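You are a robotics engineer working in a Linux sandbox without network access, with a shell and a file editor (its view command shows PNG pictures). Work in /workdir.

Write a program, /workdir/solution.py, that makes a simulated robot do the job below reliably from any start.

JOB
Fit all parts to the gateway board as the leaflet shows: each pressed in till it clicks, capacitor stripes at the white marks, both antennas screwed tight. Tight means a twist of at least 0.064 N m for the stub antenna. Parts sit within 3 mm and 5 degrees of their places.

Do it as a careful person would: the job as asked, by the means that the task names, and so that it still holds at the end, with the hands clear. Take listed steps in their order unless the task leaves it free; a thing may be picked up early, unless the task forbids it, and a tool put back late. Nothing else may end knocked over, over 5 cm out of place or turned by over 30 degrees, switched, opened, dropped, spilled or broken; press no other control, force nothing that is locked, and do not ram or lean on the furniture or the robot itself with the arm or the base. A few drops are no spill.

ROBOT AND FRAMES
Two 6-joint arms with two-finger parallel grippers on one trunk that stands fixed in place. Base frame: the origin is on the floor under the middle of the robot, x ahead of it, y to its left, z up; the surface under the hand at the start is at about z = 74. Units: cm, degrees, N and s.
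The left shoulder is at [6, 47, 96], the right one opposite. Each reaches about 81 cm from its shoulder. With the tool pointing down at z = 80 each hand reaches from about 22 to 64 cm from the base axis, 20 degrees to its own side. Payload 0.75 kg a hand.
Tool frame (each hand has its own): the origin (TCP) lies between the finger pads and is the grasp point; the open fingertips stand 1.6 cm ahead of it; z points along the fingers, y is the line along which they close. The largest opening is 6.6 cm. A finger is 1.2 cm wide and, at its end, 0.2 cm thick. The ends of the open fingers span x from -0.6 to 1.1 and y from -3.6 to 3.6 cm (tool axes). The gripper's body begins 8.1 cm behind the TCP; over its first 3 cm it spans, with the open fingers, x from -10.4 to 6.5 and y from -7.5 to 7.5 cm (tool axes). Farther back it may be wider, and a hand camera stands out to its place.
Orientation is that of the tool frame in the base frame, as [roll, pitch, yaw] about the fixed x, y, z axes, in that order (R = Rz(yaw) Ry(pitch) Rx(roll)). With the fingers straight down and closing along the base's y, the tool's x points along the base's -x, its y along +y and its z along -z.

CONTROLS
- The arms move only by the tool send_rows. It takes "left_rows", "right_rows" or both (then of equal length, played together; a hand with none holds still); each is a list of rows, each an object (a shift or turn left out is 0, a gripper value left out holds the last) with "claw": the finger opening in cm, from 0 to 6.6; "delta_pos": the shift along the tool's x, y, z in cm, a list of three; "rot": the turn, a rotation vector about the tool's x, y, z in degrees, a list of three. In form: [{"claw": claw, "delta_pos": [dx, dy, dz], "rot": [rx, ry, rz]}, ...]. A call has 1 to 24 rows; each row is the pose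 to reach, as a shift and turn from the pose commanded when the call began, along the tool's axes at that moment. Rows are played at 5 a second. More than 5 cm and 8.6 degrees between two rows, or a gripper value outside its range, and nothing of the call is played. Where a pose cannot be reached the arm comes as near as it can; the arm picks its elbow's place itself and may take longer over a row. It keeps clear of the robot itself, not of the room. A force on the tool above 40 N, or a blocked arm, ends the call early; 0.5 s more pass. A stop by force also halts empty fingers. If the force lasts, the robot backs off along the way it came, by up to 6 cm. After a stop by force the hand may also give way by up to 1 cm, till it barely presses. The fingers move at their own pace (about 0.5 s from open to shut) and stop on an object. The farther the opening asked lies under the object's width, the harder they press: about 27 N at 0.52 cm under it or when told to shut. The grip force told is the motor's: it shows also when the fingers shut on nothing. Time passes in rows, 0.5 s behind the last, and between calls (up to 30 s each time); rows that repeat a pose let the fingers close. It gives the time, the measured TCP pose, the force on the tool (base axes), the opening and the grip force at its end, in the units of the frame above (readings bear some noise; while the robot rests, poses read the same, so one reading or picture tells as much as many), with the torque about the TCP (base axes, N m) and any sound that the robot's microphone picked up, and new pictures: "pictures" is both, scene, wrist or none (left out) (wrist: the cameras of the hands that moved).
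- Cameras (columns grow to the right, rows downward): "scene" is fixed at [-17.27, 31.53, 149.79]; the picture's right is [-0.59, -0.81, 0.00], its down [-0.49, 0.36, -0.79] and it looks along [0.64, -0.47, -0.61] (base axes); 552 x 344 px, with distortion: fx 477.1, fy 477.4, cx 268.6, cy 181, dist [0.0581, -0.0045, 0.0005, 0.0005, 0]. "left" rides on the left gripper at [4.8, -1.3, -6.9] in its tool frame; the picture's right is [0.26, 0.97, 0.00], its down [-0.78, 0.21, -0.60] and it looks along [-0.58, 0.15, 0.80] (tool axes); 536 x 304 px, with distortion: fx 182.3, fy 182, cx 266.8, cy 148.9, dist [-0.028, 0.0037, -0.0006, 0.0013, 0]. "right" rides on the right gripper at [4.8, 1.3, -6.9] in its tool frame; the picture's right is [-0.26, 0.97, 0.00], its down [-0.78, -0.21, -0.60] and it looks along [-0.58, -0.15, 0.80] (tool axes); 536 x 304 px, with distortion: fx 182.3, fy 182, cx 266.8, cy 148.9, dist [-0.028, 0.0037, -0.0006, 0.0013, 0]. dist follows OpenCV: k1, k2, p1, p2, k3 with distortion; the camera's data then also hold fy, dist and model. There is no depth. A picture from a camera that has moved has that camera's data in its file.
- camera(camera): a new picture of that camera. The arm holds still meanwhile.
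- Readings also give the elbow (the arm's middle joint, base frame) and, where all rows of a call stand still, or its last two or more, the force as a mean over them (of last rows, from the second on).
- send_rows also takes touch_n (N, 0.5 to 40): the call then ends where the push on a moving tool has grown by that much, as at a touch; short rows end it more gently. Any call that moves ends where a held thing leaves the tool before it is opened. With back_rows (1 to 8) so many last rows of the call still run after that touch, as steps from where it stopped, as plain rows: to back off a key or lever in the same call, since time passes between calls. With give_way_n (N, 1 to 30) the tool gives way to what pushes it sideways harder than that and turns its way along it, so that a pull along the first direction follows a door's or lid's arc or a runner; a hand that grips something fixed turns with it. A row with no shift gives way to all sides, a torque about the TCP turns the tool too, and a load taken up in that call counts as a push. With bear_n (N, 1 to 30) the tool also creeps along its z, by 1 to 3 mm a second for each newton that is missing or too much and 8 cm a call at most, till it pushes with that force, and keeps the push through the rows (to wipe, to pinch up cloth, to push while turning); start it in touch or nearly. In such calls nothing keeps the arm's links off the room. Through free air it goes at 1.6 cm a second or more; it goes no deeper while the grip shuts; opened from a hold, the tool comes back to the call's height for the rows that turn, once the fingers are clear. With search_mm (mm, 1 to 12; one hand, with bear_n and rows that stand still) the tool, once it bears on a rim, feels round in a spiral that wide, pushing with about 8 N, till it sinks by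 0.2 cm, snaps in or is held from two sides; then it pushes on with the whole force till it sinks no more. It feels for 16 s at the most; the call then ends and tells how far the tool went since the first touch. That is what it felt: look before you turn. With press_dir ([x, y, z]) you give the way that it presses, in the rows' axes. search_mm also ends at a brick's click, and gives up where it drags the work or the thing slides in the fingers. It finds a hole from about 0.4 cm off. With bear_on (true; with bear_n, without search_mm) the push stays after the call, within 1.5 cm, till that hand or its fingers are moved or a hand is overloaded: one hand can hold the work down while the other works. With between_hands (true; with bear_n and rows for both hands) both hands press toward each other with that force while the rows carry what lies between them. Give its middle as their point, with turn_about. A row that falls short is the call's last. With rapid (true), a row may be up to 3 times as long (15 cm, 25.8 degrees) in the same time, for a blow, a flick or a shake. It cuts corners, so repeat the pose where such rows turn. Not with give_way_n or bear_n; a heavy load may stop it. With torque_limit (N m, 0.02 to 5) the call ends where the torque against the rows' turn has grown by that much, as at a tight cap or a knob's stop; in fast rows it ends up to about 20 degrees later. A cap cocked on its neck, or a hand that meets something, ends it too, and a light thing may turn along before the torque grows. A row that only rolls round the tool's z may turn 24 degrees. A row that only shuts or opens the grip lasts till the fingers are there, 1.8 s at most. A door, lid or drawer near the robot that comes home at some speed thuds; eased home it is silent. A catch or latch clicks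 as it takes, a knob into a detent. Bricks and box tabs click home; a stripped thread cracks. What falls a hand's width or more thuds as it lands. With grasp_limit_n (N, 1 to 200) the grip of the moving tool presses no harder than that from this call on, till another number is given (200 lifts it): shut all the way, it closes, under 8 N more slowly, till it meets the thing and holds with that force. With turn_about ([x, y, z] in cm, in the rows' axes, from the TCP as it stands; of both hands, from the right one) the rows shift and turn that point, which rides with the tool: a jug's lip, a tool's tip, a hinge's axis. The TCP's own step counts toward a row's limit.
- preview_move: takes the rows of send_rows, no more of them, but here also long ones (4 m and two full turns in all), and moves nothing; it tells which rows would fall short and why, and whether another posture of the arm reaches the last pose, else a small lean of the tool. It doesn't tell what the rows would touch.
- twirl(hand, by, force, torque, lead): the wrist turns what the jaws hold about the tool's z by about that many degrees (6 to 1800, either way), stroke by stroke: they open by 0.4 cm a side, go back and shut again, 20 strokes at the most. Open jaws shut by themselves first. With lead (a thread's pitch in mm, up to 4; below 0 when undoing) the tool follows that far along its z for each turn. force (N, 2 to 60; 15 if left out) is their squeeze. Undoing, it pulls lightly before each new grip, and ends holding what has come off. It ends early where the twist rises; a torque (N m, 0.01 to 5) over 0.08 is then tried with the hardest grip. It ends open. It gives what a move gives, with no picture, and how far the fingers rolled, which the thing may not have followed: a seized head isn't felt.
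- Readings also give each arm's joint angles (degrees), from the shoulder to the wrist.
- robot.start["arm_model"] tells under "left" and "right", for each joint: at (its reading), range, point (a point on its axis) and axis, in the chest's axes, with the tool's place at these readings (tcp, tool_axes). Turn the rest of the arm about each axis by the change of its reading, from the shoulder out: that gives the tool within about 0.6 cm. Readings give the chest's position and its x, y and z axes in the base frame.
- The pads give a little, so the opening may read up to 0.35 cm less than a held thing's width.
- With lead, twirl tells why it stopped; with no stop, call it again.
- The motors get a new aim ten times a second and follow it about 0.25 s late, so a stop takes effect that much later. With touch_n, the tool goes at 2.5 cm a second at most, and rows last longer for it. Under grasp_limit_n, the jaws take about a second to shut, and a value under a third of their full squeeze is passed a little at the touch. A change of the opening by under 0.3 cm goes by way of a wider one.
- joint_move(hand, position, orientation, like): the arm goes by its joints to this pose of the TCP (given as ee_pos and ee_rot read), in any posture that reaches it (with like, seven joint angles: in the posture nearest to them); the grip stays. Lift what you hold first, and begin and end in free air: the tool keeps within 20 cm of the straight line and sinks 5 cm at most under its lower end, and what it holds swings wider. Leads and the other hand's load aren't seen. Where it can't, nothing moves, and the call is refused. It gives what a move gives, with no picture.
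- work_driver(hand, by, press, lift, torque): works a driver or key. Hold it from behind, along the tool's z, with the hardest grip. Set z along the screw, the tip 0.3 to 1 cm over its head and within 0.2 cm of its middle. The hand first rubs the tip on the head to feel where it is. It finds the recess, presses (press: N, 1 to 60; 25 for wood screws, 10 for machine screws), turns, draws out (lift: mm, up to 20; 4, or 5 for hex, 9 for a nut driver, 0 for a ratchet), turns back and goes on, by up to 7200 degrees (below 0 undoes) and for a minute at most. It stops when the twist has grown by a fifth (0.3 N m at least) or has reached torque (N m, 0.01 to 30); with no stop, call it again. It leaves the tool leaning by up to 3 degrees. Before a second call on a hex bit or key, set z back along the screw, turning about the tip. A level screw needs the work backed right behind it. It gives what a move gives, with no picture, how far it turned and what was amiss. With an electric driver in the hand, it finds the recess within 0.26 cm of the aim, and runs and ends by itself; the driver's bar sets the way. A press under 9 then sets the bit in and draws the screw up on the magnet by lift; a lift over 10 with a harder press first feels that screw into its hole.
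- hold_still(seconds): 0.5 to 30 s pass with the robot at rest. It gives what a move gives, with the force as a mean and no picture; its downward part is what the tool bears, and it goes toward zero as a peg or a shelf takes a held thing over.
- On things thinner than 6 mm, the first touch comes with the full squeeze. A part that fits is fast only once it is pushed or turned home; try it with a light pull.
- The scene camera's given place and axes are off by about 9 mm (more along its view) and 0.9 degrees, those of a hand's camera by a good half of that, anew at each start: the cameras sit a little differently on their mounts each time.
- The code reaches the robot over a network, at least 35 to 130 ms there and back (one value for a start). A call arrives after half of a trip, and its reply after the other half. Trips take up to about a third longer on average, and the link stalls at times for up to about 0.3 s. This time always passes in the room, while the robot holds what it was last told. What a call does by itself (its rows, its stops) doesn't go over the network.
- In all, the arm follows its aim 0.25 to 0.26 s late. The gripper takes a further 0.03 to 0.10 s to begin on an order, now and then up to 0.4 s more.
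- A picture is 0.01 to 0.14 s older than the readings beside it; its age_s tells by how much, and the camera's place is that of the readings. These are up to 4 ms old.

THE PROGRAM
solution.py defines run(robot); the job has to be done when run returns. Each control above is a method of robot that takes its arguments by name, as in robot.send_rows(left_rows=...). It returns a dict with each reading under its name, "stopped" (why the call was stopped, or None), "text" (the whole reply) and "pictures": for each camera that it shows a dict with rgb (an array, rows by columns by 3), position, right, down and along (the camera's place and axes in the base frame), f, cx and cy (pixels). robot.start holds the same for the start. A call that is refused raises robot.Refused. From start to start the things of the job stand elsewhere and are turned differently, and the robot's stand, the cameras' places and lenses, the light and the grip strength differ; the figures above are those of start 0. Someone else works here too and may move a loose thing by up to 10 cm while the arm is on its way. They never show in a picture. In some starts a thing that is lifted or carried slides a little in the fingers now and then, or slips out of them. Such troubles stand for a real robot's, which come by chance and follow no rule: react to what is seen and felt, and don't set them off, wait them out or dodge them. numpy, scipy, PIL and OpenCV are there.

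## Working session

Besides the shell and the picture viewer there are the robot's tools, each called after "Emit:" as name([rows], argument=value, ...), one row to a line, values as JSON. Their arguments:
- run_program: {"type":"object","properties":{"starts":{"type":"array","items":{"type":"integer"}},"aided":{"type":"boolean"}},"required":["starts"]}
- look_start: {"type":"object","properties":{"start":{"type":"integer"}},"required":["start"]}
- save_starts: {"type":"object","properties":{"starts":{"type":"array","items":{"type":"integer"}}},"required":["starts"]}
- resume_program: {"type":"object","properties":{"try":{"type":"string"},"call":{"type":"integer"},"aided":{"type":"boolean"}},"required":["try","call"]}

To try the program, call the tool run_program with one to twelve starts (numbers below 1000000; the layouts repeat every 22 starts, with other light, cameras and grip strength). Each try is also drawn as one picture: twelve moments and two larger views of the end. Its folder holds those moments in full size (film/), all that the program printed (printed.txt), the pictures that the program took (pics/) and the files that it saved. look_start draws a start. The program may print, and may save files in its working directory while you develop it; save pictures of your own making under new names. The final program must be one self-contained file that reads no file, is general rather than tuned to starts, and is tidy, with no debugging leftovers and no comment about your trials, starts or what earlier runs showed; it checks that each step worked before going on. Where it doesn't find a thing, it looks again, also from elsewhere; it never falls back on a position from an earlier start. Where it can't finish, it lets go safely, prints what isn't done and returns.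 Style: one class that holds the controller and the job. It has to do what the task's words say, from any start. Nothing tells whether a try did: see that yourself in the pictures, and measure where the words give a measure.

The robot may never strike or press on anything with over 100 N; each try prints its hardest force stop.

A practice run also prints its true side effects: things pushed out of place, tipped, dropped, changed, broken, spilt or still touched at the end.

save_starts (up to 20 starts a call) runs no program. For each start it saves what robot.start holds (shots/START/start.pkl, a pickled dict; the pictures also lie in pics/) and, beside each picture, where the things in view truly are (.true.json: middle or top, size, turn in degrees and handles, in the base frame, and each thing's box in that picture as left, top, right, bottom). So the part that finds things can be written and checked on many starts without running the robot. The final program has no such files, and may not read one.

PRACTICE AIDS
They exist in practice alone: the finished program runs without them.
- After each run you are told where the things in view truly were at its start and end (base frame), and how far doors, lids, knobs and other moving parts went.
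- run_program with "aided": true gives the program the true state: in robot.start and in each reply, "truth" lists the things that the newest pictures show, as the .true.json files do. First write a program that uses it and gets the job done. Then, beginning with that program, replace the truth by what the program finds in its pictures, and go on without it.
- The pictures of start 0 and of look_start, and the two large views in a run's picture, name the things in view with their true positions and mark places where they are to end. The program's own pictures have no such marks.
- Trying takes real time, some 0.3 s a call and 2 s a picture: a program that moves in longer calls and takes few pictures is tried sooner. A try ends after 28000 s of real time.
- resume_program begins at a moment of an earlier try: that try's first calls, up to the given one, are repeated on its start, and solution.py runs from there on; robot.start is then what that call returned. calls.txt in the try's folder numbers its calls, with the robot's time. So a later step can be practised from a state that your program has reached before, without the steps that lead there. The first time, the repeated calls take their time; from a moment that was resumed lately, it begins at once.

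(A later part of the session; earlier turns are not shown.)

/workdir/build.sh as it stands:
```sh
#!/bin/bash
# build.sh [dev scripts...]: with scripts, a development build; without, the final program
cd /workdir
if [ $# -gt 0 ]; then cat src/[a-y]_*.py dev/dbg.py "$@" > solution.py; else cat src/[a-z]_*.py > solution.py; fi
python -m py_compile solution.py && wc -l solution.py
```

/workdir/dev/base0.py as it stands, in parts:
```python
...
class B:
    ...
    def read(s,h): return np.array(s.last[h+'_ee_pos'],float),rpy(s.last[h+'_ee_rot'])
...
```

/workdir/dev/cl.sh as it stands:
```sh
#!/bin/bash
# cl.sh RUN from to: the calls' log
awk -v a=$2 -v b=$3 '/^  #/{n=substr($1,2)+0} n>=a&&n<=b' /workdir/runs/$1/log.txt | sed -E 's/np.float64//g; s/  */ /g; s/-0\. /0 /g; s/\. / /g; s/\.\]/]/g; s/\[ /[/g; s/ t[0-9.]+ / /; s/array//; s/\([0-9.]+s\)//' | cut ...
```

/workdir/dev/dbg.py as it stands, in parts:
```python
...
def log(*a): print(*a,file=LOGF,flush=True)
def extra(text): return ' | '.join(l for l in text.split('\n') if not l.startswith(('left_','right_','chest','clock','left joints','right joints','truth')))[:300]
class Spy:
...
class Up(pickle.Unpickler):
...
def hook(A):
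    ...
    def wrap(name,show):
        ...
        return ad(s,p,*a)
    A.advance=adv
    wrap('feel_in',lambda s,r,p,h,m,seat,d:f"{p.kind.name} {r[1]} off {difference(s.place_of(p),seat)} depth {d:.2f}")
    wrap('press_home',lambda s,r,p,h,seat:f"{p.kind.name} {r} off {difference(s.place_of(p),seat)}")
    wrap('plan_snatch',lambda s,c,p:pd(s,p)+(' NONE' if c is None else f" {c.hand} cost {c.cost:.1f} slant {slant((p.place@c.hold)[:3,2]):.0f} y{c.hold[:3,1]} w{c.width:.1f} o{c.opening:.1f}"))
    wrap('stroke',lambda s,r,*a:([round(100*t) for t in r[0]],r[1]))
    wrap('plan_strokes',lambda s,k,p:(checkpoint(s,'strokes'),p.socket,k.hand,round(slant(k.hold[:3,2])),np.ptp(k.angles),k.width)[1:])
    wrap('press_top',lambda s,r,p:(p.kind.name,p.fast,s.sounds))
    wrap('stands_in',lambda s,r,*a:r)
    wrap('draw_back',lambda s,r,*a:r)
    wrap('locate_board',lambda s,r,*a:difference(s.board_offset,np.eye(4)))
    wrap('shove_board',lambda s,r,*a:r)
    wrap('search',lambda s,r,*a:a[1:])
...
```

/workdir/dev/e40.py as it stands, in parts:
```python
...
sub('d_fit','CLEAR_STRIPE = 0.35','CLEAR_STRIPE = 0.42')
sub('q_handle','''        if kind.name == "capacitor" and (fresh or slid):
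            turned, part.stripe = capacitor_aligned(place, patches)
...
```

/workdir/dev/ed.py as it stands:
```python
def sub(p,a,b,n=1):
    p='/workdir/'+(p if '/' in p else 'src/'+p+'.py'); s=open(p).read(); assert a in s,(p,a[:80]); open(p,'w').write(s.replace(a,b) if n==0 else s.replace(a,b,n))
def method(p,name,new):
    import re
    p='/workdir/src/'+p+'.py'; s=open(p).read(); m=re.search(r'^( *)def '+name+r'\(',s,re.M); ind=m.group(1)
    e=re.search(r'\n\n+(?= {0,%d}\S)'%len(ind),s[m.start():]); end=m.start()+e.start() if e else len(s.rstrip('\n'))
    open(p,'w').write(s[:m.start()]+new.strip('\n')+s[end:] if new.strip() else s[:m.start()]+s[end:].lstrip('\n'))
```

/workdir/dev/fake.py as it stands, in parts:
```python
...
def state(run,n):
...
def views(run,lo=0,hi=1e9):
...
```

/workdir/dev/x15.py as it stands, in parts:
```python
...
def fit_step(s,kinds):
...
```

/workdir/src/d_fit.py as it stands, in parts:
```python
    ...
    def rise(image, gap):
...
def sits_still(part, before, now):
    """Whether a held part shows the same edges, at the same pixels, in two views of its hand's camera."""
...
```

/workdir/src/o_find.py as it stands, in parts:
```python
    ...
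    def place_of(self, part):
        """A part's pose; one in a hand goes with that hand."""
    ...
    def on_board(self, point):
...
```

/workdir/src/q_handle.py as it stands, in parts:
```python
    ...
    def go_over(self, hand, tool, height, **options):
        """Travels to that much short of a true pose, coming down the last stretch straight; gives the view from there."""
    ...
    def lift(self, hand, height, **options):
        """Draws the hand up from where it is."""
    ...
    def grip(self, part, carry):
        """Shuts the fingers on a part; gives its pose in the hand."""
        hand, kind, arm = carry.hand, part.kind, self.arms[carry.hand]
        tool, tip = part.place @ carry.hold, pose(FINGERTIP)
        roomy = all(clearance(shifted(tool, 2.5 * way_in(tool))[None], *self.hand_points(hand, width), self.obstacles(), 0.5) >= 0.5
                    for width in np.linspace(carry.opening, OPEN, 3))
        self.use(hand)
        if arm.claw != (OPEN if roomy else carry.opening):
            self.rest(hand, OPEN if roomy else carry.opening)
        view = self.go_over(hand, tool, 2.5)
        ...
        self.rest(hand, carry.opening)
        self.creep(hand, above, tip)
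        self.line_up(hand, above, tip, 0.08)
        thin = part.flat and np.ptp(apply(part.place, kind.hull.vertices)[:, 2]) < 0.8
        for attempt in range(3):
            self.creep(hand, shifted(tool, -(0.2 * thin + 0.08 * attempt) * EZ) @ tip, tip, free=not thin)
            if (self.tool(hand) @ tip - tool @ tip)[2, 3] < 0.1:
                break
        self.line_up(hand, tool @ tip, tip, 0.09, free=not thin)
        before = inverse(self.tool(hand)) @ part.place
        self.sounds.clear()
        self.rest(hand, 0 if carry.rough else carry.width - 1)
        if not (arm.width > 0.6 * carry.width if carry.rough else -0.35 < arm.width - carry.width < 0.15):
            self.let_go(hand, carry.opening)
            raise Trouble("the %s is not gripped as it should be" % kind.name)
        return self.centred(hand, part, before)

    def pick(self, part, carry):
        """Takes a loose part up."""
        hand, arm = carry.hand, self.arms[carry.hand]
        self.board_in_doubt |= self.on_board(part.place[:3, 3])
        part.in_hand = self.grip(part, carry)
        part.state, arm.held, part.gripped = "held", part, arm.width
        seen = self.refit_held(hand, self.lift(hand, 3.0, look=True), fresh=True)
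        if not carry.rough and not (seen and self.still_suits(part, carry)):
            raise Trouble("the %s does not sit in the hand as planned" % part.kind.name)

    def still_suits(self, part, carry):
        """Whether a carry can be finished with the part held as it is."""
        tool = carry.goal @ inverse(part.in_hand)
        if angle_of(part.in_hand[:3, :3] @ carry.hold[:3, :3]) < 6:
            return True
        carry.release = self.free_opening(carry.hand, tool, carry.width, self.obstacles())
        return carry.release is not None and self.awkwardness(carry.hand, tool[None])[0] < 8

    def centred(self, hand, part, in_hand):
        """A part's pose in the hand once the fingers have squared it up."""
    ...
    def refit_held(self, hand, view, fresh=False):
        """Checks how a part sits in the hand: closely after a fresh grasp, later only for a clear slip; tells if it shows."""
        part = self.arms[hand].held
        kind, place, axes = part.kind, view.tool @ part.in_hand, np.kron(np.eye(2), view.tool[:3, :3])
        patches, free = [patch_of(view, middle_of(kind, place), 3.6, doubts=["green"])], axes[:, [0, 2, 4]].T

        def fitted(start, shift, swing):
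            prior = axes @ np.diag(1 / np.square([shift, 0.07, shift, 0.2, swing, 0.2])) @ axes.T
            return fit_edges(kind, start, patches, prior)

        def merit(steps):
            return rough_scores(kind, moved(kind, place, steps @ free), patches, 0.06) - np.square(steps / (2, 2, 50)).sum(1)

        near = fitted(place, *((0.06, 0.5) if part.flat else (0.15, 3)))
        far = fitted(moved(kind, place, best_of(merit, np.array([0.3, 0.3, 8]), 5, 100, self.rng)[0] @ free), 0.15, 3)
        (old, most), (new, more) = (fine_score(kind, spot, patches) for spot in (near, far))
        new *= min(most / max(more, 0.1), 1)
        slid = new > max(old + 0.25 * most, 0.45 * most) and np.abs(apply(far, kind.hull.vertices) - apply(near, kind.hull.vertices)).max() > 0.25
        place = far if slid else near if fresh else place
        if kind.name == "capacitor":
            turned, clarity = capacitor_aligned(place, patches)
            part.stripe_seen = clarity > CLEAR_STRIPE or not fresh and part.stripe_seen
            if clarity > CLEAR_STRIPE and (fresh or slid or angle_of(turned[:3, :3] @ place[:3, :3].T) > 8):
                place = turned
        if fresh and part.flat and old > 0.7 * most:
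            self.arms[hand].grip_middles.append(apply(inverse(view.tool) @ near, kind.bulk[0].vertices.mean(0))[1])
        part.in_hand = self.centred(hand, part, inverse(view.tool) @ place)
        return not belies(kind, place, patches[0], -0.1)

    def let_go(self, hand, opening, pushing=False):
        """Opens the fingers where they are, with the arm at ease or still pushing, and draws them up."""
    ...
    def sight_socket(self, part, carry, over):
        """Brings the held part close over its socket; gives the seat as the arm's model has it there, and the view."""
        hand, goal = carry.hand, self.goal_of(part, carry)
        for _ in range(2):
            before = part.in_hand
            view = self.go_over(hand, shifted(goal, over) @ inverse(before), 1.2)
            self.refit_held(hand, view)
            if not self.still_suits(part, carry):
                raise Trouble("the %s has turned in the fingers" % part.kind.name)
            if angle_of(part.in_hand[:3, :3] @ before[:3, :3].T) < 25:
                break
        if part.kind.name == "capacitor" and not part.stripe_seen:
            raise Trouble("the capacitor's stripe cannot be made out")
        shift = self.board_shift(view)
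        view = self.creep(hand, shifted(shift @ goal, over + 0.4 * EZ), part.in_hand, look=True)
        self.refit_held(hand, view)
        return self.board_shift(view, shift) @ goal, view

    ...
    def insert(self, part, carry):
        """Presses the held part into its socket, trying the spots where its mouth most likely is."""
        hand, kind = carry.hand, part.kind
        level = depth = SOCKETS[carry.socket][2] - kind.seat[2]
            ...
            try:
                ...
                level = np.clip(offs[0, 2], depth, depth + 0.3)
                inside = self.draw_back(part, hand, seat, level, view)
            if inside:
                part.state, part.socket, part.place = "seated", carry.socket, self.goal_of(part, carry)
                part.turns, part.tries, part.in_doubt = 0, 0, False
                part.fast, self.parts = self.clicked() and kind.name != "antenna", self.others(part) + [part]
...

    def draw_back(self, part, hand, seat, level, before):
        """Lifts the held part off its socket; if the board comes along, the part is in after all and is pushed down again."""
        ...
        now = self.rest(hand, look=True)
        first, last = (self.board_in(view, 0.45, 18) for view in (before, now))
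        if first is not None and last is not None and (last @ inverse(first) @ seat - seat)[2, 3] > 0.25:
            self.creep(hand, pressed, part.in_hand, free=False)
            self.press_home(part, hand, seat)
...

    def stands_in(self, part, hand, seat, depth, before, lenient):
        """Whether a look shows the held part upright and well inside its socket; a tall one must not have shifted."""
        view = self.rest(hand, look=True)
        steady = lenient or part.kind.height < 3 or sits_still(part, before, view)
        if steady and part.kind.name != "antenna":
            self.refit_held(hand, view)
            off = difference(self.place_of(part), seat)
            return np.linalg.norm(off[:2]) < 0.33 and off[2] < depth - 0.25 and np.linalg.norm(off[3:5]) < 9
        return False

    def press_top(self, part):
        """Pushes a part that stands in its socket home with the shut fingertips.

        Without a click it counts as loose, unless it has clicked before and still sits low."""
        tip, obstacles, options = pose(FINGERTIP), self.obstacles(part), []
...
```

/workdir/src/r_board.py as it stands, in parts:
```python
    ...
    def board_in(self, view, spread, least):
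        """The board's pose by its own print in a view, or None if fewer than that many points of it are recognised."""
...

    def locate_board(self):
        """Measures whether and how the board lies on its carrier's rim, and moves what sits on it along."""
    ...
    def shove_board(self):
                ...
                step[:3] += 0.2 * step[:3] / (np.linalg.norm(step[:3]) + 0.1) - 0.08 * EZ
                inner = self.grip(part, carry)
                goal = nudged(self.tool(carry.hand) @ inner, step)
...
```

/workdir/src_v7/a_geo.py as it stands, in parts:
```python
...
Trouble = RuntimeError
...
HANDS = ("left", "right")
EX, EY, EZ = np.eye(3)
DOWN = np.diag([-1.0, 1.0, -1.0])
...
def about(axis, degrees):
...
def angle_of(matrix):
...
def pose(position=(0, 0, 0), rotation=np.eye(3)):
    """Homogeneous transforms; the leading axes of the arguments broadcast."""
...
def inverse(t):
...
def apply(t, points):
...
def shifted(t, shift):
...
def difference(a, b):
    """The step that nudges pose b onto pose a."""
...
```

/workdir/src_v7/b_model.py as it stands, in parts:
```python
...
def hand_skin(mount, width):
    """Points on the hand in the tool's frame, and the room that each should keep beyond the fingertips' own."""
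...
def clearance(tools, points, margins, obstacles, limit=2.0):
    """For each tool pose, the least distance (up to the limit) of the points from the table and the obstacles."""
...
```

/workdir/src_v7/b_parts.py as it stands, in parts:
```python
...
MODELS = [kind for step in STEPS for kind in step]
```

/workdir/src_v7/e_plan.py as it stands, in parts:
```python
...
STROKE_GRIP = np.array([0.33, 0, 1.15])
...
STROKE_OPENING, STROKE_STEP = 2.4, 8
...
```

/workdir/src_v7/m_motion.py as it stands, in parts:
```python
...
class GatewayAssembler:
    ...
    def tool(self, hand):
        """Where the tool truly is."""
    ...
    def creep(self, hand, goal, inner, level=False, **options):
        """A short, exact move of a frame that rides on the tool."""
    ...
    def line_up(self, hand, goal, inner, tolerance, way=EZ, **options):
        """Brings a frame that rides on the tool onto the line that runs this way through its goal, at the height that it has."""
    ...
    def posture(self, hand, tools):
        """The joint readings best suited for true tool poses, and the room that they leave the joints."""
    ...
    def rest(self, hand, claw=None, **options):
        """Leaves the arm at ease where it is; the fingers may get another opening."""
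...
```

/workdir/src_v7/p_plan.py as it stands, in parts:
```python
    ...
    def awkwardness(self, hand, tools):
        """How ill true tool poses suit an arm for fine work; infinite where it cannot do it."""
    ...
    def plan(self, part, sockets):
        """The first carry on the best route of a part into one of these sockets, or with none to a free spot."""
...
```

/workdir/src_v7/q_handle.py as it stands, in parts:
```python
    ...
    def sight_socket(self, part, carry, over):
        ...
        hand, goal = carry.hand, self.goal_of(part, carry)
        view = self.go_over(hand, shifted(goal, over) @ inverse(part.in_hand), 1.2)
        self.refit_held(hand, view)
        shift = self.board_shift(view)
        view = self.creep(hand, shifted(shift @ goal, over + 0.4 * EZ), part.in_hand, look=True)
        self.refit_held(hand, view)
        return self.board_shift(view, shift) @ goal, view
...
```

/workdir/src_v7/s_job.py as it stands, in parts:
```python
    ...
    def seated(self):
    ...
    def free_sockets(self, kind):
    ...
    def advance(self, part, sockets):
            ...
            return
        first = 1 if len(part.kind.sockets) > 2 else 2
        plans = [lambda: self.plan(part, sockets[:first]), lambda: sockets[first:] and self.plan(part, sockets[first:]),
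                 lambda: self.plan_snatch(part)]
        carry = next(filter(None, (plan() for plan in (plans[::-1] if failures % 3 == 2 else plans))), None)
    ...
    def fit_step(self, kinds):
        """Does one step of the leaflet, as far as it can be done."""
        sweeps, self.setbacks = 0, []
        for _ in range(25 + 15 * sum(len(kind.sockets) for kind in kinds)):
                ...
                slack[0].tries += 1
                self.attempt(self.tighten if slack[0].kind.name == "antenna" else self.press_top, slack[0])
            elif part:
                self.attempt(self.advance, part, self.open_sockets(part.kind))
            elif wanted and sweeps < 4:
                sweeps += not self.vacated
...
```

```bash
cd /workdir/dev && cat > e41.py <<'E'
from ed import *
# slips
sub('q_handle','''        slid = new > max(old + 0.25 * most, 0.45 * most) and np.abs(apply(far, kind.hull.vertices) - apply(near, kind.hull.vertices)).max() > 0.25
''','''        # A pose that merely hides a glaring face scores better too, so one that shows less must gain more.
        slid = (new > max(old + 0.25 * most + 1.5 * part.flat * max(most - more, 0), 0.45 * most)
                and np.abs(apply(far, kind.hull.vertices) - apply(near, kind.hull.vertices)).max() > 0.25)
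''')
sub('q_handle','''        part.in_hand = self.centred(hand, part, inverse(view.tool) @ place)
        return not''','''        before, part.in_hand = part.in_hand, self.centred(hand, part, inverse(view.tool) @ place)
        if not fresh and angle_of(part.in_hand[:3, :3] @ before[:3, :3].T) > 25:
            raise Trouble("the %s has turned in the fingers" % kind.name)
        return not''')
sub('q_handle','''        for _ in range(2):
            before = part.in_hand
            view = self.go_over(hand, shifted(goal, over) @ inverse(before), 1.2)
            self.refit_held(hand, view)
            if not self.still_suits(part, carry):
                raise Trouble("the %s has turned in the fingers" % part.kind.name)
            if angle_of(part.in_hand[:3, :3] @ before[:3, :3].T) < 25:
                break
''','''        view = self.go_over(hand, shifted(goal, over) @ inverse(part.in_hand), 1.2)
        self.refit_held(hand, view)
        if not self.still_suits(part, carry):
            raise Trouble("the %s no longer sits in the hand as planned" % part.kind.name)
''')
# gripping on the board
sub('q_handle','"""Shuts the fingers on a part; gives its pose in the hand."""','"""Shuts the fingers on a part; gives its pose in the hand and the view on the way there."""')
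sub('q_handle','''        self.line_up(hand, tool @ tip, tip, 0.09, free=not thin)
''','''        if self.on_board(tool[:3, 3]) and (self.tool(hand) @ tip - tool @ tip)[2, 3] > 0.35:
            self.let_go(hand, carry.opening)
            raise Trouble("the fingers do not get down to the %s" % kind.name)
        self.line_up(hand, tool @ tip, tip, 0.09, free=not thin)
''')
sub('q_handle','return self.centred(hand, part, before)','return self.centred(hand, part, before), view')
sub('r_board','inner = self.grip(part, carry)','inner = self.grip(part, carry)[0]')
method('q_handle','pick','''
    def pick(self, part, carry):
        """Takes a loose part up; from the board only if that stays behind."""
        hand, arm, from_board = carry.hand, self.arms[carry.hand], self.on_board(part.place[:3, 3])
        self.board_in_doubt |= from_board
        part.in_hand, view = self.grip(part, carry)
        if from_board:
            low = self.tool(hand) @ part.in_hand
            if self.board_rose(view, self.lift(hand, 0.8, look=True), low):
                self.creep(hand, low, part.in_hand, free=False)
                self.let_go(hand, carry.opening)
                raise Trouble("the board comes along with the %s" % part.kind.name)
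        part.state, arm.held, part.gripped = "held", part, arm.width
        seen = self.refit_held(hand, self.lift(hand, 3.0, look=True), fresh=True)
        if not carry.rough and not (seen and self.still_suits(part, carry)):
            raise Trouble("the %s does not sit in the hand as planned" % part.kind.name)
''')
sub('q_handle','''        first, last = (self.board_in(view, 0.45, 18) for view in (before, now))
        if first is not None and last is not None and (last @ inverse(first) @ seat - seat)[2, 3] > 0.25:
''','''        if self.board_rose(before, now, seat):
''')
sub('r_board','''    def locate_board(self):''','''    def board_rose(self, before, now, place):
        """Whether the board has clearly risen at this place between two views."""
        first, last = (self.board_in(view, 0.45, 18) for view in (before, now))
        return first is not None and last is not None and (last @ inverse(first) @ place - place)[2, 3] > 0.25

    def locate_board(self):''')
# inserting
sub('q_handle','''                inside = self.draw_back(part, hand, seat, level, view)
''','''                inside = self.draw_back(part, hand, seat, level, view)
            if not inside and entered and kind.name != "antenna" and earlier < 2:
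                raise Trouble("the %s does not click into %s" % (kind.name, carry.socket))
''')
method('q_handle','stands_in','''
    def stands_in(self, part, hand, seat, depth, before, lenient):
        """Whether a look shows the held part upright and well inside its socket; a tall one must not have shifted.

        One that seems to be all the way down without ever having clicked has rather given way in the fingers."""
        view = self.rest(hand, look=True)
        steady = lenient or part.kind.height < 3 or sits_still(part, before, view)
        if steady and part.kind.name != "antenna":
            self.refit_held(hand, view)
            off = difference(self.place_of(part), seat)
            lowest = -0.3 if "can" in part.kind.name or "snap" in self.sounds else 0.05
            return np.linalg.norm(off[:2]) < 0.33 and lowest < off[2] < depth - 0.25 and np.linalg.norm(off[3:5]) < 9
        return False
''')
# job
sub('s_job','''        first = 1 if len(part.kind.sockets) > 2 else 2
        plans = [lambda: self.plan(part, sockets[:first]), lambda: sockets[first:] and self.plan(part, sockets[first:]),
''','''        # The ends of a leaning fuse are easily mistaken, so it is laid flat first.
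        goals = sockets if part.flat or "fuse" not in part.kind.name else []
        first = 1 if len(part.kind.sockets) > 2 else 2
        plans = [lambda: self.plan(part, goals[:first]), lambda: goals[first:] and self.plan(part, goals[first:]),
''')
sub('s_job','''        """Does one step of the leaflet, as far as it can be done."""
''','''        """Does one step of the leaflet, as far as it can be done; a part of an earlier step that comes out goes back first."""
        earlier = list(itertools.takewhile(lambda kind: kind is not kinds[0], MODELS))
''')
sub('s_job','''else self.press_top, slack[0])
''','''else self.press_top, slack[0])
                if any(kind is slack[0].kind for kind in earlier) and self.free_sockets(slack[0].kind):
                    self.fit_step([slack[0].kind])
''')
sub('dev/dbg.py',"    wrap('locate_board'","    wrap('board_rose',lambda s,r,*a:r)\n    wrap('locate_board'")
sub('dev/dbg.py',"'right joints','truth')","'right joints','truth','stops so far')")
E
python e41.py; grep -n "^MODELS" ../src/b_parts.py; cd ..; ./build.sh; cd dev; ./cl.sh 030_start45 455 520 200 | grep "^PLAN\|^REFIT\|^FEEL\|^PRESS\|^STANDS\|^SIGHT\|TROUBLE"| cut -c1-150 | head -20;  ./cl.sh 030_start45 975 1101 200 | grep "^PLAN\|^REFIT\|^FEEL\|^PRESS\|^STANDS\|^SIGHT\|TROUBLE"| cut -c1-150 | head -32
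```

```text
171:MODELS = [kind for step in STEPS for kind in step]
2779 solution.py
FEEL_IN relay False off [-0.02 0.04 0.86 1.33 1.2 -1.54] depth 0.82 
FEEL_IN relay False off [0 -0.08 0.85 2.12 1.01 -1.46] depth 0.82 
FEEL_IN relay False off [0.09 0.2 0.86 1.63 1.09 -2 ] depth 0.82 
FEEL_IN relay True off [-0.02 -0.36 -0.03 0.81 0.79 -1.22] depth 0.82 
PRESS_HOME relay False off [0 -0.36 -0.03 1.78 1.37 -2.72] 
REFIT 1 [0 0 0 0 0 0] False
STANDS_IN False 
FEEL_IN relay False off [-0.08 0.18 0.86 1.12 1.14 -1.21] depth 0.82 
FEEL_IN relay False off [0.13 -0.11 0.85 1.49 0.6 -1.26] depth 0.82 
TROUBLE the relay does not go into K1
PLAN antenna [43.5 -8.7 77.3] up[0 0 1] m0.68 ex -> right ANT1 slant 0>0 w1.13+1.4 tip[-0.06 -0.1 1.7 ] y[0.87 -0.5 0 ] camup 0.0>0.0 
REFIT 1 [0.06 0 -0.23 0 -6.37 0 ] False
REFIT 1 [0 0 0 0 0 -0] False
REFIT 1 [0 0 0 0 0 -0] False
SIGHT_SOCKET seat [6 11.95 0.46] fix [0.07 0.05 -0.04] part-seat [0 0 1.05 -0.24 0.18 -0.03] 
FEEL_IN antenna True off [-0.11 -0.07 0.46 -0.44 0.42 -0.02] depth 0.70 
PRESS_HOME antenna False off [-0.08 -0.09 0.36 -0.49 0.34 -0.03] 
STANDS_IN False 
FEEL_IN antenna False off [0.1 0.13 0.92 0.48 -0.38 -0.22] depth 0.70 
FEEL_IN antenna True off [-0.1 -0.11 0.41 -0.17 -0.09 -0.13] depth 0.70 
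PRESS_HOME antenna False off [-0.03 -0.05 0.35 0.06 -0.11 -0.22] 
STANDS_IN False 
FEEL_IN antenna False off [-0.06 0.12 0.89 0.62 0.24 -0.06] depth 0.70 
FEEL_IN antenna False off [0.19 -0.07 0.9 0.22 -0.22 -0.33] depth 0.70 
FEEL_IN antenna True off [-0.1 -0.13 0.51 0.06 0.47 -0.07] depth 0.70 
PRESS_HOME antenna False off [-0.02 -0.06 0.38 0.28 0.45 -0.06] 
STANDS_IN False 
TROUBLE the antenna does not go into ANT1
REFIT 1 [0 0 0 0 0 0] False
PLAN antenna [32.2 -30.3 76.8] up[0 0 1] m0.88 ex -> right ANT1 slant 0>0 w1.13+1.4 tip[0 0.12 1.7 ] y[-1 0 0] camup -0.0>0.0 
REFIT 1 [-0.03 0 0 0 -0.3 0 ] False
REFIT 1 [0 0 0 0 0 0] False
REFIT 1 [0 0 0 0 0 -0] False
SIGHT_SOCKET seat [6.04 11.98 0.48] fix [0.11 0.08 -0.02] part-seat [-0.05 -0.02 0.96 0.06 0.12 -0.14] 
FEEL_IN antenna False off [-0.13 -0.05 0.54 0.07 0.23 0.07] depth 0.70 
FEEL_IN antenna False off [0.22 0.09 0.56 0.05 -0.17 0.07] depth 0.70 
FEEL_IN antenna True off [-0.05 0.03 0.07 -0.33 0.34 0.17] depth 0.70 
PRESS_HOME antenna True off [-0.04 0.02 -0.01 -0.33 0.24 0.17] 
```

```bash
cd /workdir/dev; python - <<'E'
import re,glob,collections
C=collections.Counter()
for f in sorted(glob.glob('/workdir/runs/0[23][078]_start*/log.txt')):
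    run=f.split('/')[3]
    if run[:3] not in('027','028','030') or run in('028_start23','028_start41'): continue
    L=[l for l in open(f) if l.startswith(('PRESS_HOME','STANDS_IN','TROUBLE'))]
    for i,l in enumerate(L[:-1]):
        if l.startswith('STANDS_IN False'): C[L[i-1][11:].split(' False')[0].split()[-1],'click' if ' True off' in L[i+1] else 'noclick' if 'PRESS' in L[i+1] else 'trouble']+=1
print(sorted(C.items()))
E
./cl.sh 030_start36 1110 1150 220 | grep -v "^ #" | head -24 | cut -c1-200;  ./cl.sh 030_start38 1440 1500 220 | grep -v "^ #" | head -14 | cut -c1-200
```

```text
[(('antenna', 'noclick'), 2), (('antenna', 'trouble'), 1), (('can', 'noclick'), 2), (('can', 'trouble'), 1), (('capacitor', 'trouble'), 2), (('card', 'noclick'), 2), (('card', 'trouble'), 1), (('fuse', 'noclick'), 2), (('fuse', 'trouble'), 1), (('relay', 'noclick'), 2), (('relay', 'trouble'), 2)]
STROKE ([30, 13, 29], np.True_) 
PERCEIVE 
PERCEIVE 
SEARCH (False,) 
PERCEIVE 
PERCEIVE 
SEARCH (False,) 
PERCEIVE 
PERCEIVE 
SEARCH (False,) 
PERCEIVE 
PERCEIVE 
SEARCH (False,) 
PERCEIVE 
PERCEIVE 
SEARCH (False,) 
PERCEIVE 
PERCEIVE 
SEARCH (False,) 
STROKE ([21, 6, 16, 19], np.False_) 
STROKE ([24, 11, 21, 9], np.False_) 
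CHECKPOINT 1450 strokes cpu 112
PLAN_STROKES ('ANT1', 'left', 32, np.int64(64), 1.0) 
STROKE ([9, 5, 8, 8], False) 
STROKE ([25, 8, 22], np.True_) 
STROKE ([21, 14, 20], np.True_) 
CHECKPOINT 1475 heat sink [48.5 -11.4 78.2] up[0.01 0 1 ] m1.04 ex lean cpu 112
PLAN heat sink [48.5 -11.4 78.2] up[0.01 0 1 ] m1.04 ex lean -> right U2 slant 1>0 w2.60+1.4 tip[0 0 0.76] y[1 0 0] camup 0.0>0.0 
TROUBLE the heat sink is not gripped as it should be
LOCATE_BOARD [0 0 0 0 0 0] 
CHECKPOINT 1491 heat sink [48.4 -11.4 78.2] up[0.01 0 1 ] m1.04 lean cpu 112
PERCEIVE 
PERCEIVE 
```

```bash
cd /workdir/dev; cat ../src/r_screw.py; grep -h "^STROKE\|^PLAN_STROKES" ../runs/030_start38/log.txt | sed 's/STROKE (//; s/np.//; s/False_*//; s/([0-9.]*s)//; s/, )//' | tr -d ' ' | tr '\n' ' ' | cut -c1-1500; echo; sed -n '/^def board_scenery/,/^def [a-z]/p;/^def blobs_in/,/^def [a-z]/p' ../src/*.py | head -60
```

```text
    # ------------------------------------------------------------ screwing an antenna on

    def plan_strokes(self, part):
        """The hand, the hold and the range of angles for the longest easy strokes on an antenna: on its nut if there is room."""
        obstacles, angles, options = self.obstacles(part), np.arange(360, -360, -STROKE_STEP), []
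        for hand, lean, (height, width) in itertools.product(HANDS, (0, 15, -15, 24, -24, 32, -32, 40, -40), ANTENNA_GRIPS):
            axes = about(EY, lean) @ DOWN
            hold = pose(height * EZ - axes @ STROKE_GRIP, axes)
            tools = pose(part.place[:3, 3], about(EZ, angles)) @ hold
            q, costs = self.posture(hand, tools)[0], self.awkwardness(hand, tools)
            good = np.isfinite(costs) & (np.abs(np.diff(q, axis=0, append=q[-1:])).max(1) < 20)
            for opening, room in ((1.6, 0), (STROKE_OPENING, 0.3)):
                good &= clearance(tools, *hand_skin(self.arms[hand].mount, opening), obstacles, 0.5) > room
            for first, count in itertools.product(range(45), range(5, 24, 2)):
                if good[first:first + count].all():
                    mine = costs[first:first + count]
                    options.append(Record(cost=30 / (count - 1) ** 0.5 + mine.mean() + mine.max() / 2 + height, hand=hand,
                                          part=part, hold=hold, width=width, angles=angles[first:first + count]))
        if not options:
            raise Trouble("no hand can turn the antenna")
        return min(options, key=lambda option: option.cost)

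    def stroke_path(self, strokes, axis):
        """The joint readings along a stroke that tightens."""
        return self.posture(strokes.hand, pose(axis, about(EZ, strokes.angles)) @ strokes.hold)[0]

    def stroke(self, strokes, axis, usual=None):
        """Turns the antenna under a light push and goes back open; gives the twists read, and whether they rose well over the
        usual ones. Without these, the fingers stay open, which shows the twist of the arm's own friction."""
        hand, arm, foot = strokes.hand, self.arms[strokes.hand], inverse(strokes.hold)
        path, twists, stiff = self.stroke_path(strokes, axis), [], False
        start = self.tool_at(hand, path[0]) @ foot
        self.creep(hand, start, foot)
        self.line_up(hand, start, foot, 0.1)
        if usual is not None:
            self.rest(hand, 0)
            if arm.width < 0.7:
                self.forget(strokes.part)
            if abs(arm.width - strokes.width) > 0.3:
                raise Trouble("the antenna is not between the fingers")
        for end in range(3, len(path) + 1, 2):
            self.follow(hand, path[end - 2:end], False, force=usual is not None and (foot, -3 * EZ))
            twists.append(self.reply[hand + "_ft_torque"][2])
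            if arm.width < 0.6:
                raise Trouble("the fingers slid off the antenna")
            stiff = usual is not None and (twists - usual[:len(twists)])[-3:].sum() > min(3, len(usual)) * TIGHT_TWIST
            if stiff:
                break
        self.rest(hand, STROKE_OPENING)
        self.follow(hand, self.stroke_path(strokes, axis + 0.2 * EZ)[end - 2::-1])
        return twists, stiff

    def tighten(self, part):
        """Screws down an antenna that stands on its jack, till it is stiff in two strokes running."""
        strokes = self.plan_strokes(part)
        hand, stiff_before = strokes.hand, False
        self.use(hand)
        self.rest(hand, STROKE_OPENING)
        view = self.go_over(hand, self.tool_at(hand, self.stroke_path(strokes, part.place[:3, 3])[0]), 1.5)
        shift = self.board_shift(view)
        axis = (shift @ part.place)[:3, 3]
        easy, last_turn = [self.stroke(strokes, axis)[0]], part.turns + 5
        while not part.fast and part.turns < last_turn:
            twists, stiff = self.stroke(strokes, axis, np.median(easy, 0))
            part.turns += len(twists) * 2 * STROKE_STEP / 360
            part.fast, stiff_before = stiff and stiff_before and part.turns > THREAD_TURNS, stiff
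            easy += [] if stiff or part.turns > THREAD_TURNS else [twists]
        self.lift(hand, 6.5)
PLAN_STROKES('ANT2','right',0,int64(176),1.3) [8,19,19,15,20,17,16,19,10,17,9] [16,12,16,11,12,13,12,19,16,17,14] [13,14,11,11,13,8,13,11,15,14,18] [15,15,18,11,12,16,11,13,16,18,19] [15,11,14,15,15,15,12,19,15,19,19] [22,14,15,14,15,14,16,13,8,18,13] [14,13,13,13,13,15,15,11,14,24,30] [19,18,31,26],True_) [24,10,32,23,24],True_) PLAN_STROKES('ANT1','left',32,int64(64),1.0) [6,8,7,9] [8,9,10,8] [11,5,7,14] [16,9,12,8] [11,9,8,9] [14,11,11,14] [14,8,11,15] [10,8,5,13] [12,11,8,15] [15,10,7,13] [15,7,14,17] [14,10,5,11] [12,12,8,14] [11,6,9,10] [12,6,7,13] [15,4,6,14] [14,6,12,13] [9,3,10,14] [15,14,23,13] [25,6,22,20] [26,10,20,10] [23,13,20,13] [26,11,20,20] [24,6,22,19] [23,14,18,16] [24,17,20],True_) [24,10,24,13] [23,15,18,17] [24,12,23],True_) [26,12,18,14] PLAN_STROKES('ANT1','left',32,int64(64),1.0) [12,8,7,13] [18,13,21,12] [24,6,19,21] [21,10,19,11] [27,9,18,19] [21,7,18,22] [12,9,22,22] [17,10,19,16] [25,14,17,17] [18,7,18,19] [22,13,24],True_) [27,9,18,14] [19,6,15,13] [9,10,16,19] [25,13,21],True_) [20,14,21,20] [25,10,20,18] [13,13,14,12] [27,8,24],True_) [22,11,14,16] [18,9,19,16] [24,9,13,23] [25,12,14,15] [18,7,22,13] [30,13,22],True_) [18,8,19,10] [24,9,21,17] [25,14,22],True_) [19,8,22,16] [21,6,16,19] [24,11,21,9] PLAN_STROKES('ANT1','left',32,int64(64),1.0) [9,5,8,8] [25,8,22],True_) [21,14,20],True_) 

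def blobs_in(view, parts, scenery, floor):
    """Areas in the parts' colours that neither the scenery nor the known parts explain."""
    chances = materials_in(view.rgb * view.gains)
    free = (view.finger_distance > 4) & ~covered_by(view, parts, 0.3)
    eye, found = view.camera[:3, 3], []
    for colours in FAMILIES:
        numbers = [PLAIN.index(colour) for colour in colours]
        mask = (chances[..., numbers].sum(2) > 0.6) & free & (scenery >> numbers[0] & 1 == 0)
        count, labels, stats, centres = cv2.connectedComponentsWithStats(
            cv2.morphologyEx(mask.astype(np.uint8), cv2.MORPH_OPEN, np.ones((3, 3))))
        for label in range(1, count):
            line = sight_lines(view.lens, centres[label])[0]
            ray = view.camera[:3, :3] @ unit(line)
            distance = (floor + 1.2 - eye[2]) / min(ray[2], -0.01)
            area = stats[label, 4] * (distance / view.lens[0]) ** 2 / np.linalg.norm(line) ** 3
            if 0 < distance < 48 and slant(ray) < 80 and 0.5 < area < 60:
                mine = cv2.GaussianBlur((labels == label).astype(np.float32), (0, 0), view.lens[0] / distance)
                ray = view.camera[:3, :3] @ unit(sight_lines(view.lens, cv2.minMaxLoc(mine)[3])[0])
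                found.append(Record(colours=colours, eye=eye, ray=ray, point=eye + distance * ray, area=area, view=view,
                                    worth=stats[label, 4] / distance))
    return found


def patch_of(view, middle, radius, others=(), screens=(), doubts=PLAIN):
def board_scenery(view, station):
    """The same in more detail for a search on the board, beside which nothing counts."""
    rays = coarse_rays(view)
    dark = meets(view, rays, FIXTURES + CHIPS, station) | ~meets(view, rays, [BOARD], station)
    return view.scenery & 1 << MATERIALS.index("green") | material_bits(view, [
        (~meets(view, rays, [BOARD_SPACE], station), PLAIN), (dark, ["black"])])


def laid(kind, place, floor):
```

```bash
cd /workdir/dev; grep -n "TIGHT_TWIST\|^ANTENNA_GRIPS\|^THREAD_TURNS\|^STROKE_" ../src/e_plan.py; python - <<'E'
import re,glob,numpy as np
for f in sorted(glob.glob('/workdir/runs/0[23][08]_start*/log.txt')):
    run=f.split('/')[3]
    if run[:3] not in('028','030'): continue
    S=[]
    for l in open(f):
        if l.startswith('PLAN_STROKES'): S.append([re.sub(r"np.int64|[()' ]|0\.\ds",'',l[13:].strip()),[],[]])
        if l.startswith('STROKE') and S: S[-1][1].append(np.array(eval(l[8:].split(']')[0]+']')))
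        if 'follow' not in l and ' stroke/tighten' in l and S: S[-1][2].append(float(l.split(' w ')[1].split()[1]))
    o=[]
    for name,st,ff in S:
        if len(st)<4: continue
        n=len(st[0]); base=np.median([x for x in st[:max(2,len(st)//2)] if len(x)==n],0); rise=np.concatenate([(x-base[:len(x)]) for x in st[-2:]][-1:])
        o.append(f"{name} n{len(st)} turns {sum(map(len,st[1:]))*16/360:.1f} rise {rise.mean():.0f} F{np.median([x for x in ff if x>5]):.0f}")
    print(run[1:3],run[9:],' | '.join(o))
E
```

```text
12:STROKE_GRIP = np.array([0.33, 0, 1.15])
13:ANTENNA_GRIPS = ((0.55, 1.3), (2.2, 1.0))
14:STROKE_OPENING, STROKE_STEP = 2.4, 8
15:THREAD_TURNS = 2.9
17:TIGHT_TWIST = 0.1
28 22 ANT2,right,0,176,1.3 n9 turns 3.2 rise 16 F33 | ANT1,right,24,96,1.3 n15 turns 3.3 rise 18 F33
28 23 
28 24 ANT2,right,0,176,1.3 n9 turns 3.2 rise 19 F33 | ANT1,right,15,176,1.3 n9 turns 3.1 rise 19 F33
28 26 ANT2,right,0,176,1.3 n9 turns 3.3 rise 9 F24 | ANT1,right,24,112,1.3 n12 turns 3.3 rise 10 F24
28 27 ANT2,right,0,176,1.31.0s n9 turns 3.2 rise 24 F33 | ANT1,right,15,128,1.3 n11 turns 3.1 rise 33 F33
28 28 ANT2,right,0,176,1.31.1s n9 turns 3.5 rise 8 F25 | ANT1,right,0,176,1.3 n9 turns 3.4 rise 8 F25
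28 29 ANT2,right,0,176,1.3 n9 turns 3.4 rise 9 F28 | ANT1,right,24,96,1.3 n14 turns 3.3 rise 11 F28
28 30 ANT2,right,0,176,1.3 n9 turns 3.1 rise 30 F33 | ANT1,right,15,176,1.3 n9 turns 3.2 rise 16 F33
28 31 ANT2,right,0,176,1.3 n9 turns 3.1 rise 17 F33 | ANT1,right,15,128,1.3 n11 turns 3.1 rise 21 F33
28 32 
28 34 ANT1,left,32,64,1.0 n19 turns 3.1 rise 12 F33 | ANT2,right,0,176,1.3 n9 turns 3.2 rise 22 F33
28 41 ANT2,right,0,176,1.3 n9 turns 3.2 rise 11 F27
30 25 ANT2,right,0,176,1.3 n10 turns 3.3 rise 18 F33 | ANT1,right,24,96,1.3 n14 turns 3.3 rise 16 F33
30 33 ANT1,left,32,64,1.0 n19 turns 3.1 rise 16 F33 | ANT2,right,0,176,1.3 n9 turns 3.2 rise 11 F33
30 35 ANT2,right,0,176,1.3 n9 turns 3.1 rise 32 F33 | ANT1,right,24,96,1.3 n15 turns 3.3 rise 14 F33
30 36 ANT1,left,32,64,1.0 n19 turns 3.1 rise 12 F33 | ANT2,right,0,176,1.3 n9 turns 3.2 rise 11 F33
30 37 ANT2,right,0,176,1.3 n9 turns 3.2 rise 13 F28 | ANT1,right,24,96,1.3 n14 turns 3.3 rise 12 F28
30 38 ANT2,right,0,176,1.3 n9 turns 3.3 rise 9 F25 | ANT1,left,32,64,1.0 n30 turns 5.1 rise 7 F25 | ANT1,left,32,64,1.0 n31 turns 5.1 rise 0 F25
30 39 ANT2,right,0,176,1.3 n9 turns 3.2 rise 16 F33 | ANT1,right,24,96,1.3 n15 turns 3.2 rise 32 F33
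30 40 ANT2,right,0,176,1.3 n9 turns 3.3 rise 9 F25 | ANT1,right,24,80,1.3 n16 turns 3.2 rise 14 F25
30 45 ANT2,right,0,176,1.3 n10 turns 3.2 rise 20 F33 | ANT1,right,15,176,1.3 n9 turns 3.1 rise 25 F33
30 49 ANT2,right,0,176,1.3 n10 turns 3.4 rise 12 F28 | ANT1,right,15,144,1.3 n10 turns 3.3 rise 12 F28
30 54 
30 63 ANT2,right,0,176,1.3 n10 turns 4.2 rise 7 F21 | ANT1,right,15,176,1.3 n9 turns 3.5 rise 9 F21
```

```bash
cd /workdir/dev; cat > t134.py <<'E'
from fake import *
import re,inspect
for run in ('030_start38','030_start36','030_start33'):
    L=open(f'/workdir/runs/{run}/log.txt').read().split('\n')
    n=[int(L[i-1].split()[1]) for i,l in enumerate(L) if l.startswith("PLAN_STROKES ('ANT1")][0]
    s=state(run,n); part=[p for p in s.seated() if p.socket=='ANT1'][0]; print(run,part.place[:3,3])
    obstacles, angles, options = s.obstacles(part), np.arange(360, -360, -STROKE_STEP), []
    for hand, lean, (height, width) in itertools.product(HANDS, (0, 15, -15, 24, -24, 32, -32, 40, -40), ((.55,1.3),(.7,1.3),(2.2,1.))):
        axes = about(EY, lean) @ DOWN
        hold = pose(height * EZ - axes @ STROKE_GRIP, axes)
        tools = pose(part.place[:3, 3], about(EZ, angles)) @ hold
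        q, costs = s.posture(hand, tools)[0], s.awkwardness(hand, tools)
        good = np.isfinite(costs) & (np.abs(np.diff(q, axis=0, append=q[-1:])).max(1) < 20); g0=good.copy()
        for opening, room in ((1.6, 0), (STROKE_OPENING, 0.3)):
            good &= clearance(tools, *hand_skin(s.arms[hand].mount, opening), obstacles, 0.5) > room
        if g0.any() and run=='030_start38' or good.any() and height<1: print('  ',hand,lean,height,''.join('#' if g else '.' if h else ' ' for g,h in zip(good[:45],g0[:45])).strip(), 'mincost %.1f'%costs[g0].min())
E
python t134.py | head -50; sed -n '/^def antenna/,/^STEPS/p' ../src/b_parts.py
```

```text
030_start38 [54.28   1.885 77.1  ]
   left 24 0.55 ####   ### mincost 4.9
   left 24 0.7 ####   ### mincost 4.9
   left 24 2.2 ####   ### mincost 5.0
   left -24 0.55 ######### mincost 5.6
   left -24 0.7 ######### mincost 5.6
   left -24 2.2 ######## mincost 5.5
   left 32 0.55 ####.  .#### mincost 2.9
   left 32 0.7 ####.  .#### mincost 2.9
   left 32 2.2 #####  ##### mincost 2.9
   left -32 0.55 #####..##### mincost 3.0
   left -32 0.7 ############ mincost 3.0
   left -32 2.2 ############ mincost 3.0
   left 40 0.55 ....   .##### mincost 3.5
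   left 40 0.7 ....   .##### mincost 3.5
   left 40 2.2 ######  ###### mincost 3.5
   left -40 0.55 ####   #####                                # mincost 3.5
   left -40 0.7 ####   #####                                # mincost 3.5
   left -40 2.2 ####   #####                                # mincost 3.5
   right 32 0.55 ###  ..## mincost 5.5
   right 32 0.7 ###  ..## mincost 5.5
   right 32 2.2 ###  #### mincost 5.7
   right -32 0.55 ###..### mincost 5.9
   right -32 0.7 ######## mincost 5.9
   right -32 2.2 ######## mincost 5.6
   right 40 0.55 ....  .... mincost 3.8
   right 40 0.7 ....  .... mincost 3.8
   right 40 2.2 ####  #### mincost 3.8
   right -40 0.55 ###  ..### mincost 4.0
   right -40 0.7 ###  ..### mincost 4.0
   right -40 2.2 ##### ##### mincost 3.9
030_start36 [54.225  1.577 77.1  ]
   left 24 0.55 ###   ### mincost 5.2
   left 24 0.7 ####   ### mincost 5.1
   left -24 0.55 ######## mincost 5.9
   left -24 0.7 ######## mincost 5.9
   left 32 0.55 ####.  .#### mincost 3.0
   left 32 0.7 ####.  .#### mincost 3.0
   left -32 0.55 #####..##### mincost 3.1
   left -32 0.7 ############ mincost 3.1
   left 40 0.55 ....   .##### mincost 3.5
   left 40 0.7 ....   .##### mincost 3.5
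   left -40 0.55 ####   #####                                # mincost 3.5
   left -40 0.7 ####   #####                                # mincost 3.5
   right 24 0.55 # mincost 15.8
   right 24 0.7 # mincost 15.7
   right 32 0.55 ###  ..## mincost 5.2
   right 32 0.7 ###  ..## mincost 5.2
   right -32 0.55 ###..### mincost 5.3
   right -32 0.7 ######## mincost 5.3
def antenna():
    pieces = [rod((1.15, 1.0), (1.0, 5.7), "black", sides=12), rod(1.4, (0, 1.0), "black", sides=12)]
    bulk = [rod(1.13, (1.3, 3.3), sides=12), pieces[1], rod(1.13, (1.0, 5.8), sides=12)]
    return model("antenna", ["ANT1", "ANT2"], "black", pieces, bulk, 12, [EZ, (1, 0, 0.05)], (0, 0, 0.5), True)


# The leaflet's steps, in order.
STEPS = ([shield_can("medium can", "SH1", 2.9, 3.7), shield_can("small can", "SH2", 2.7, 2.7),
```

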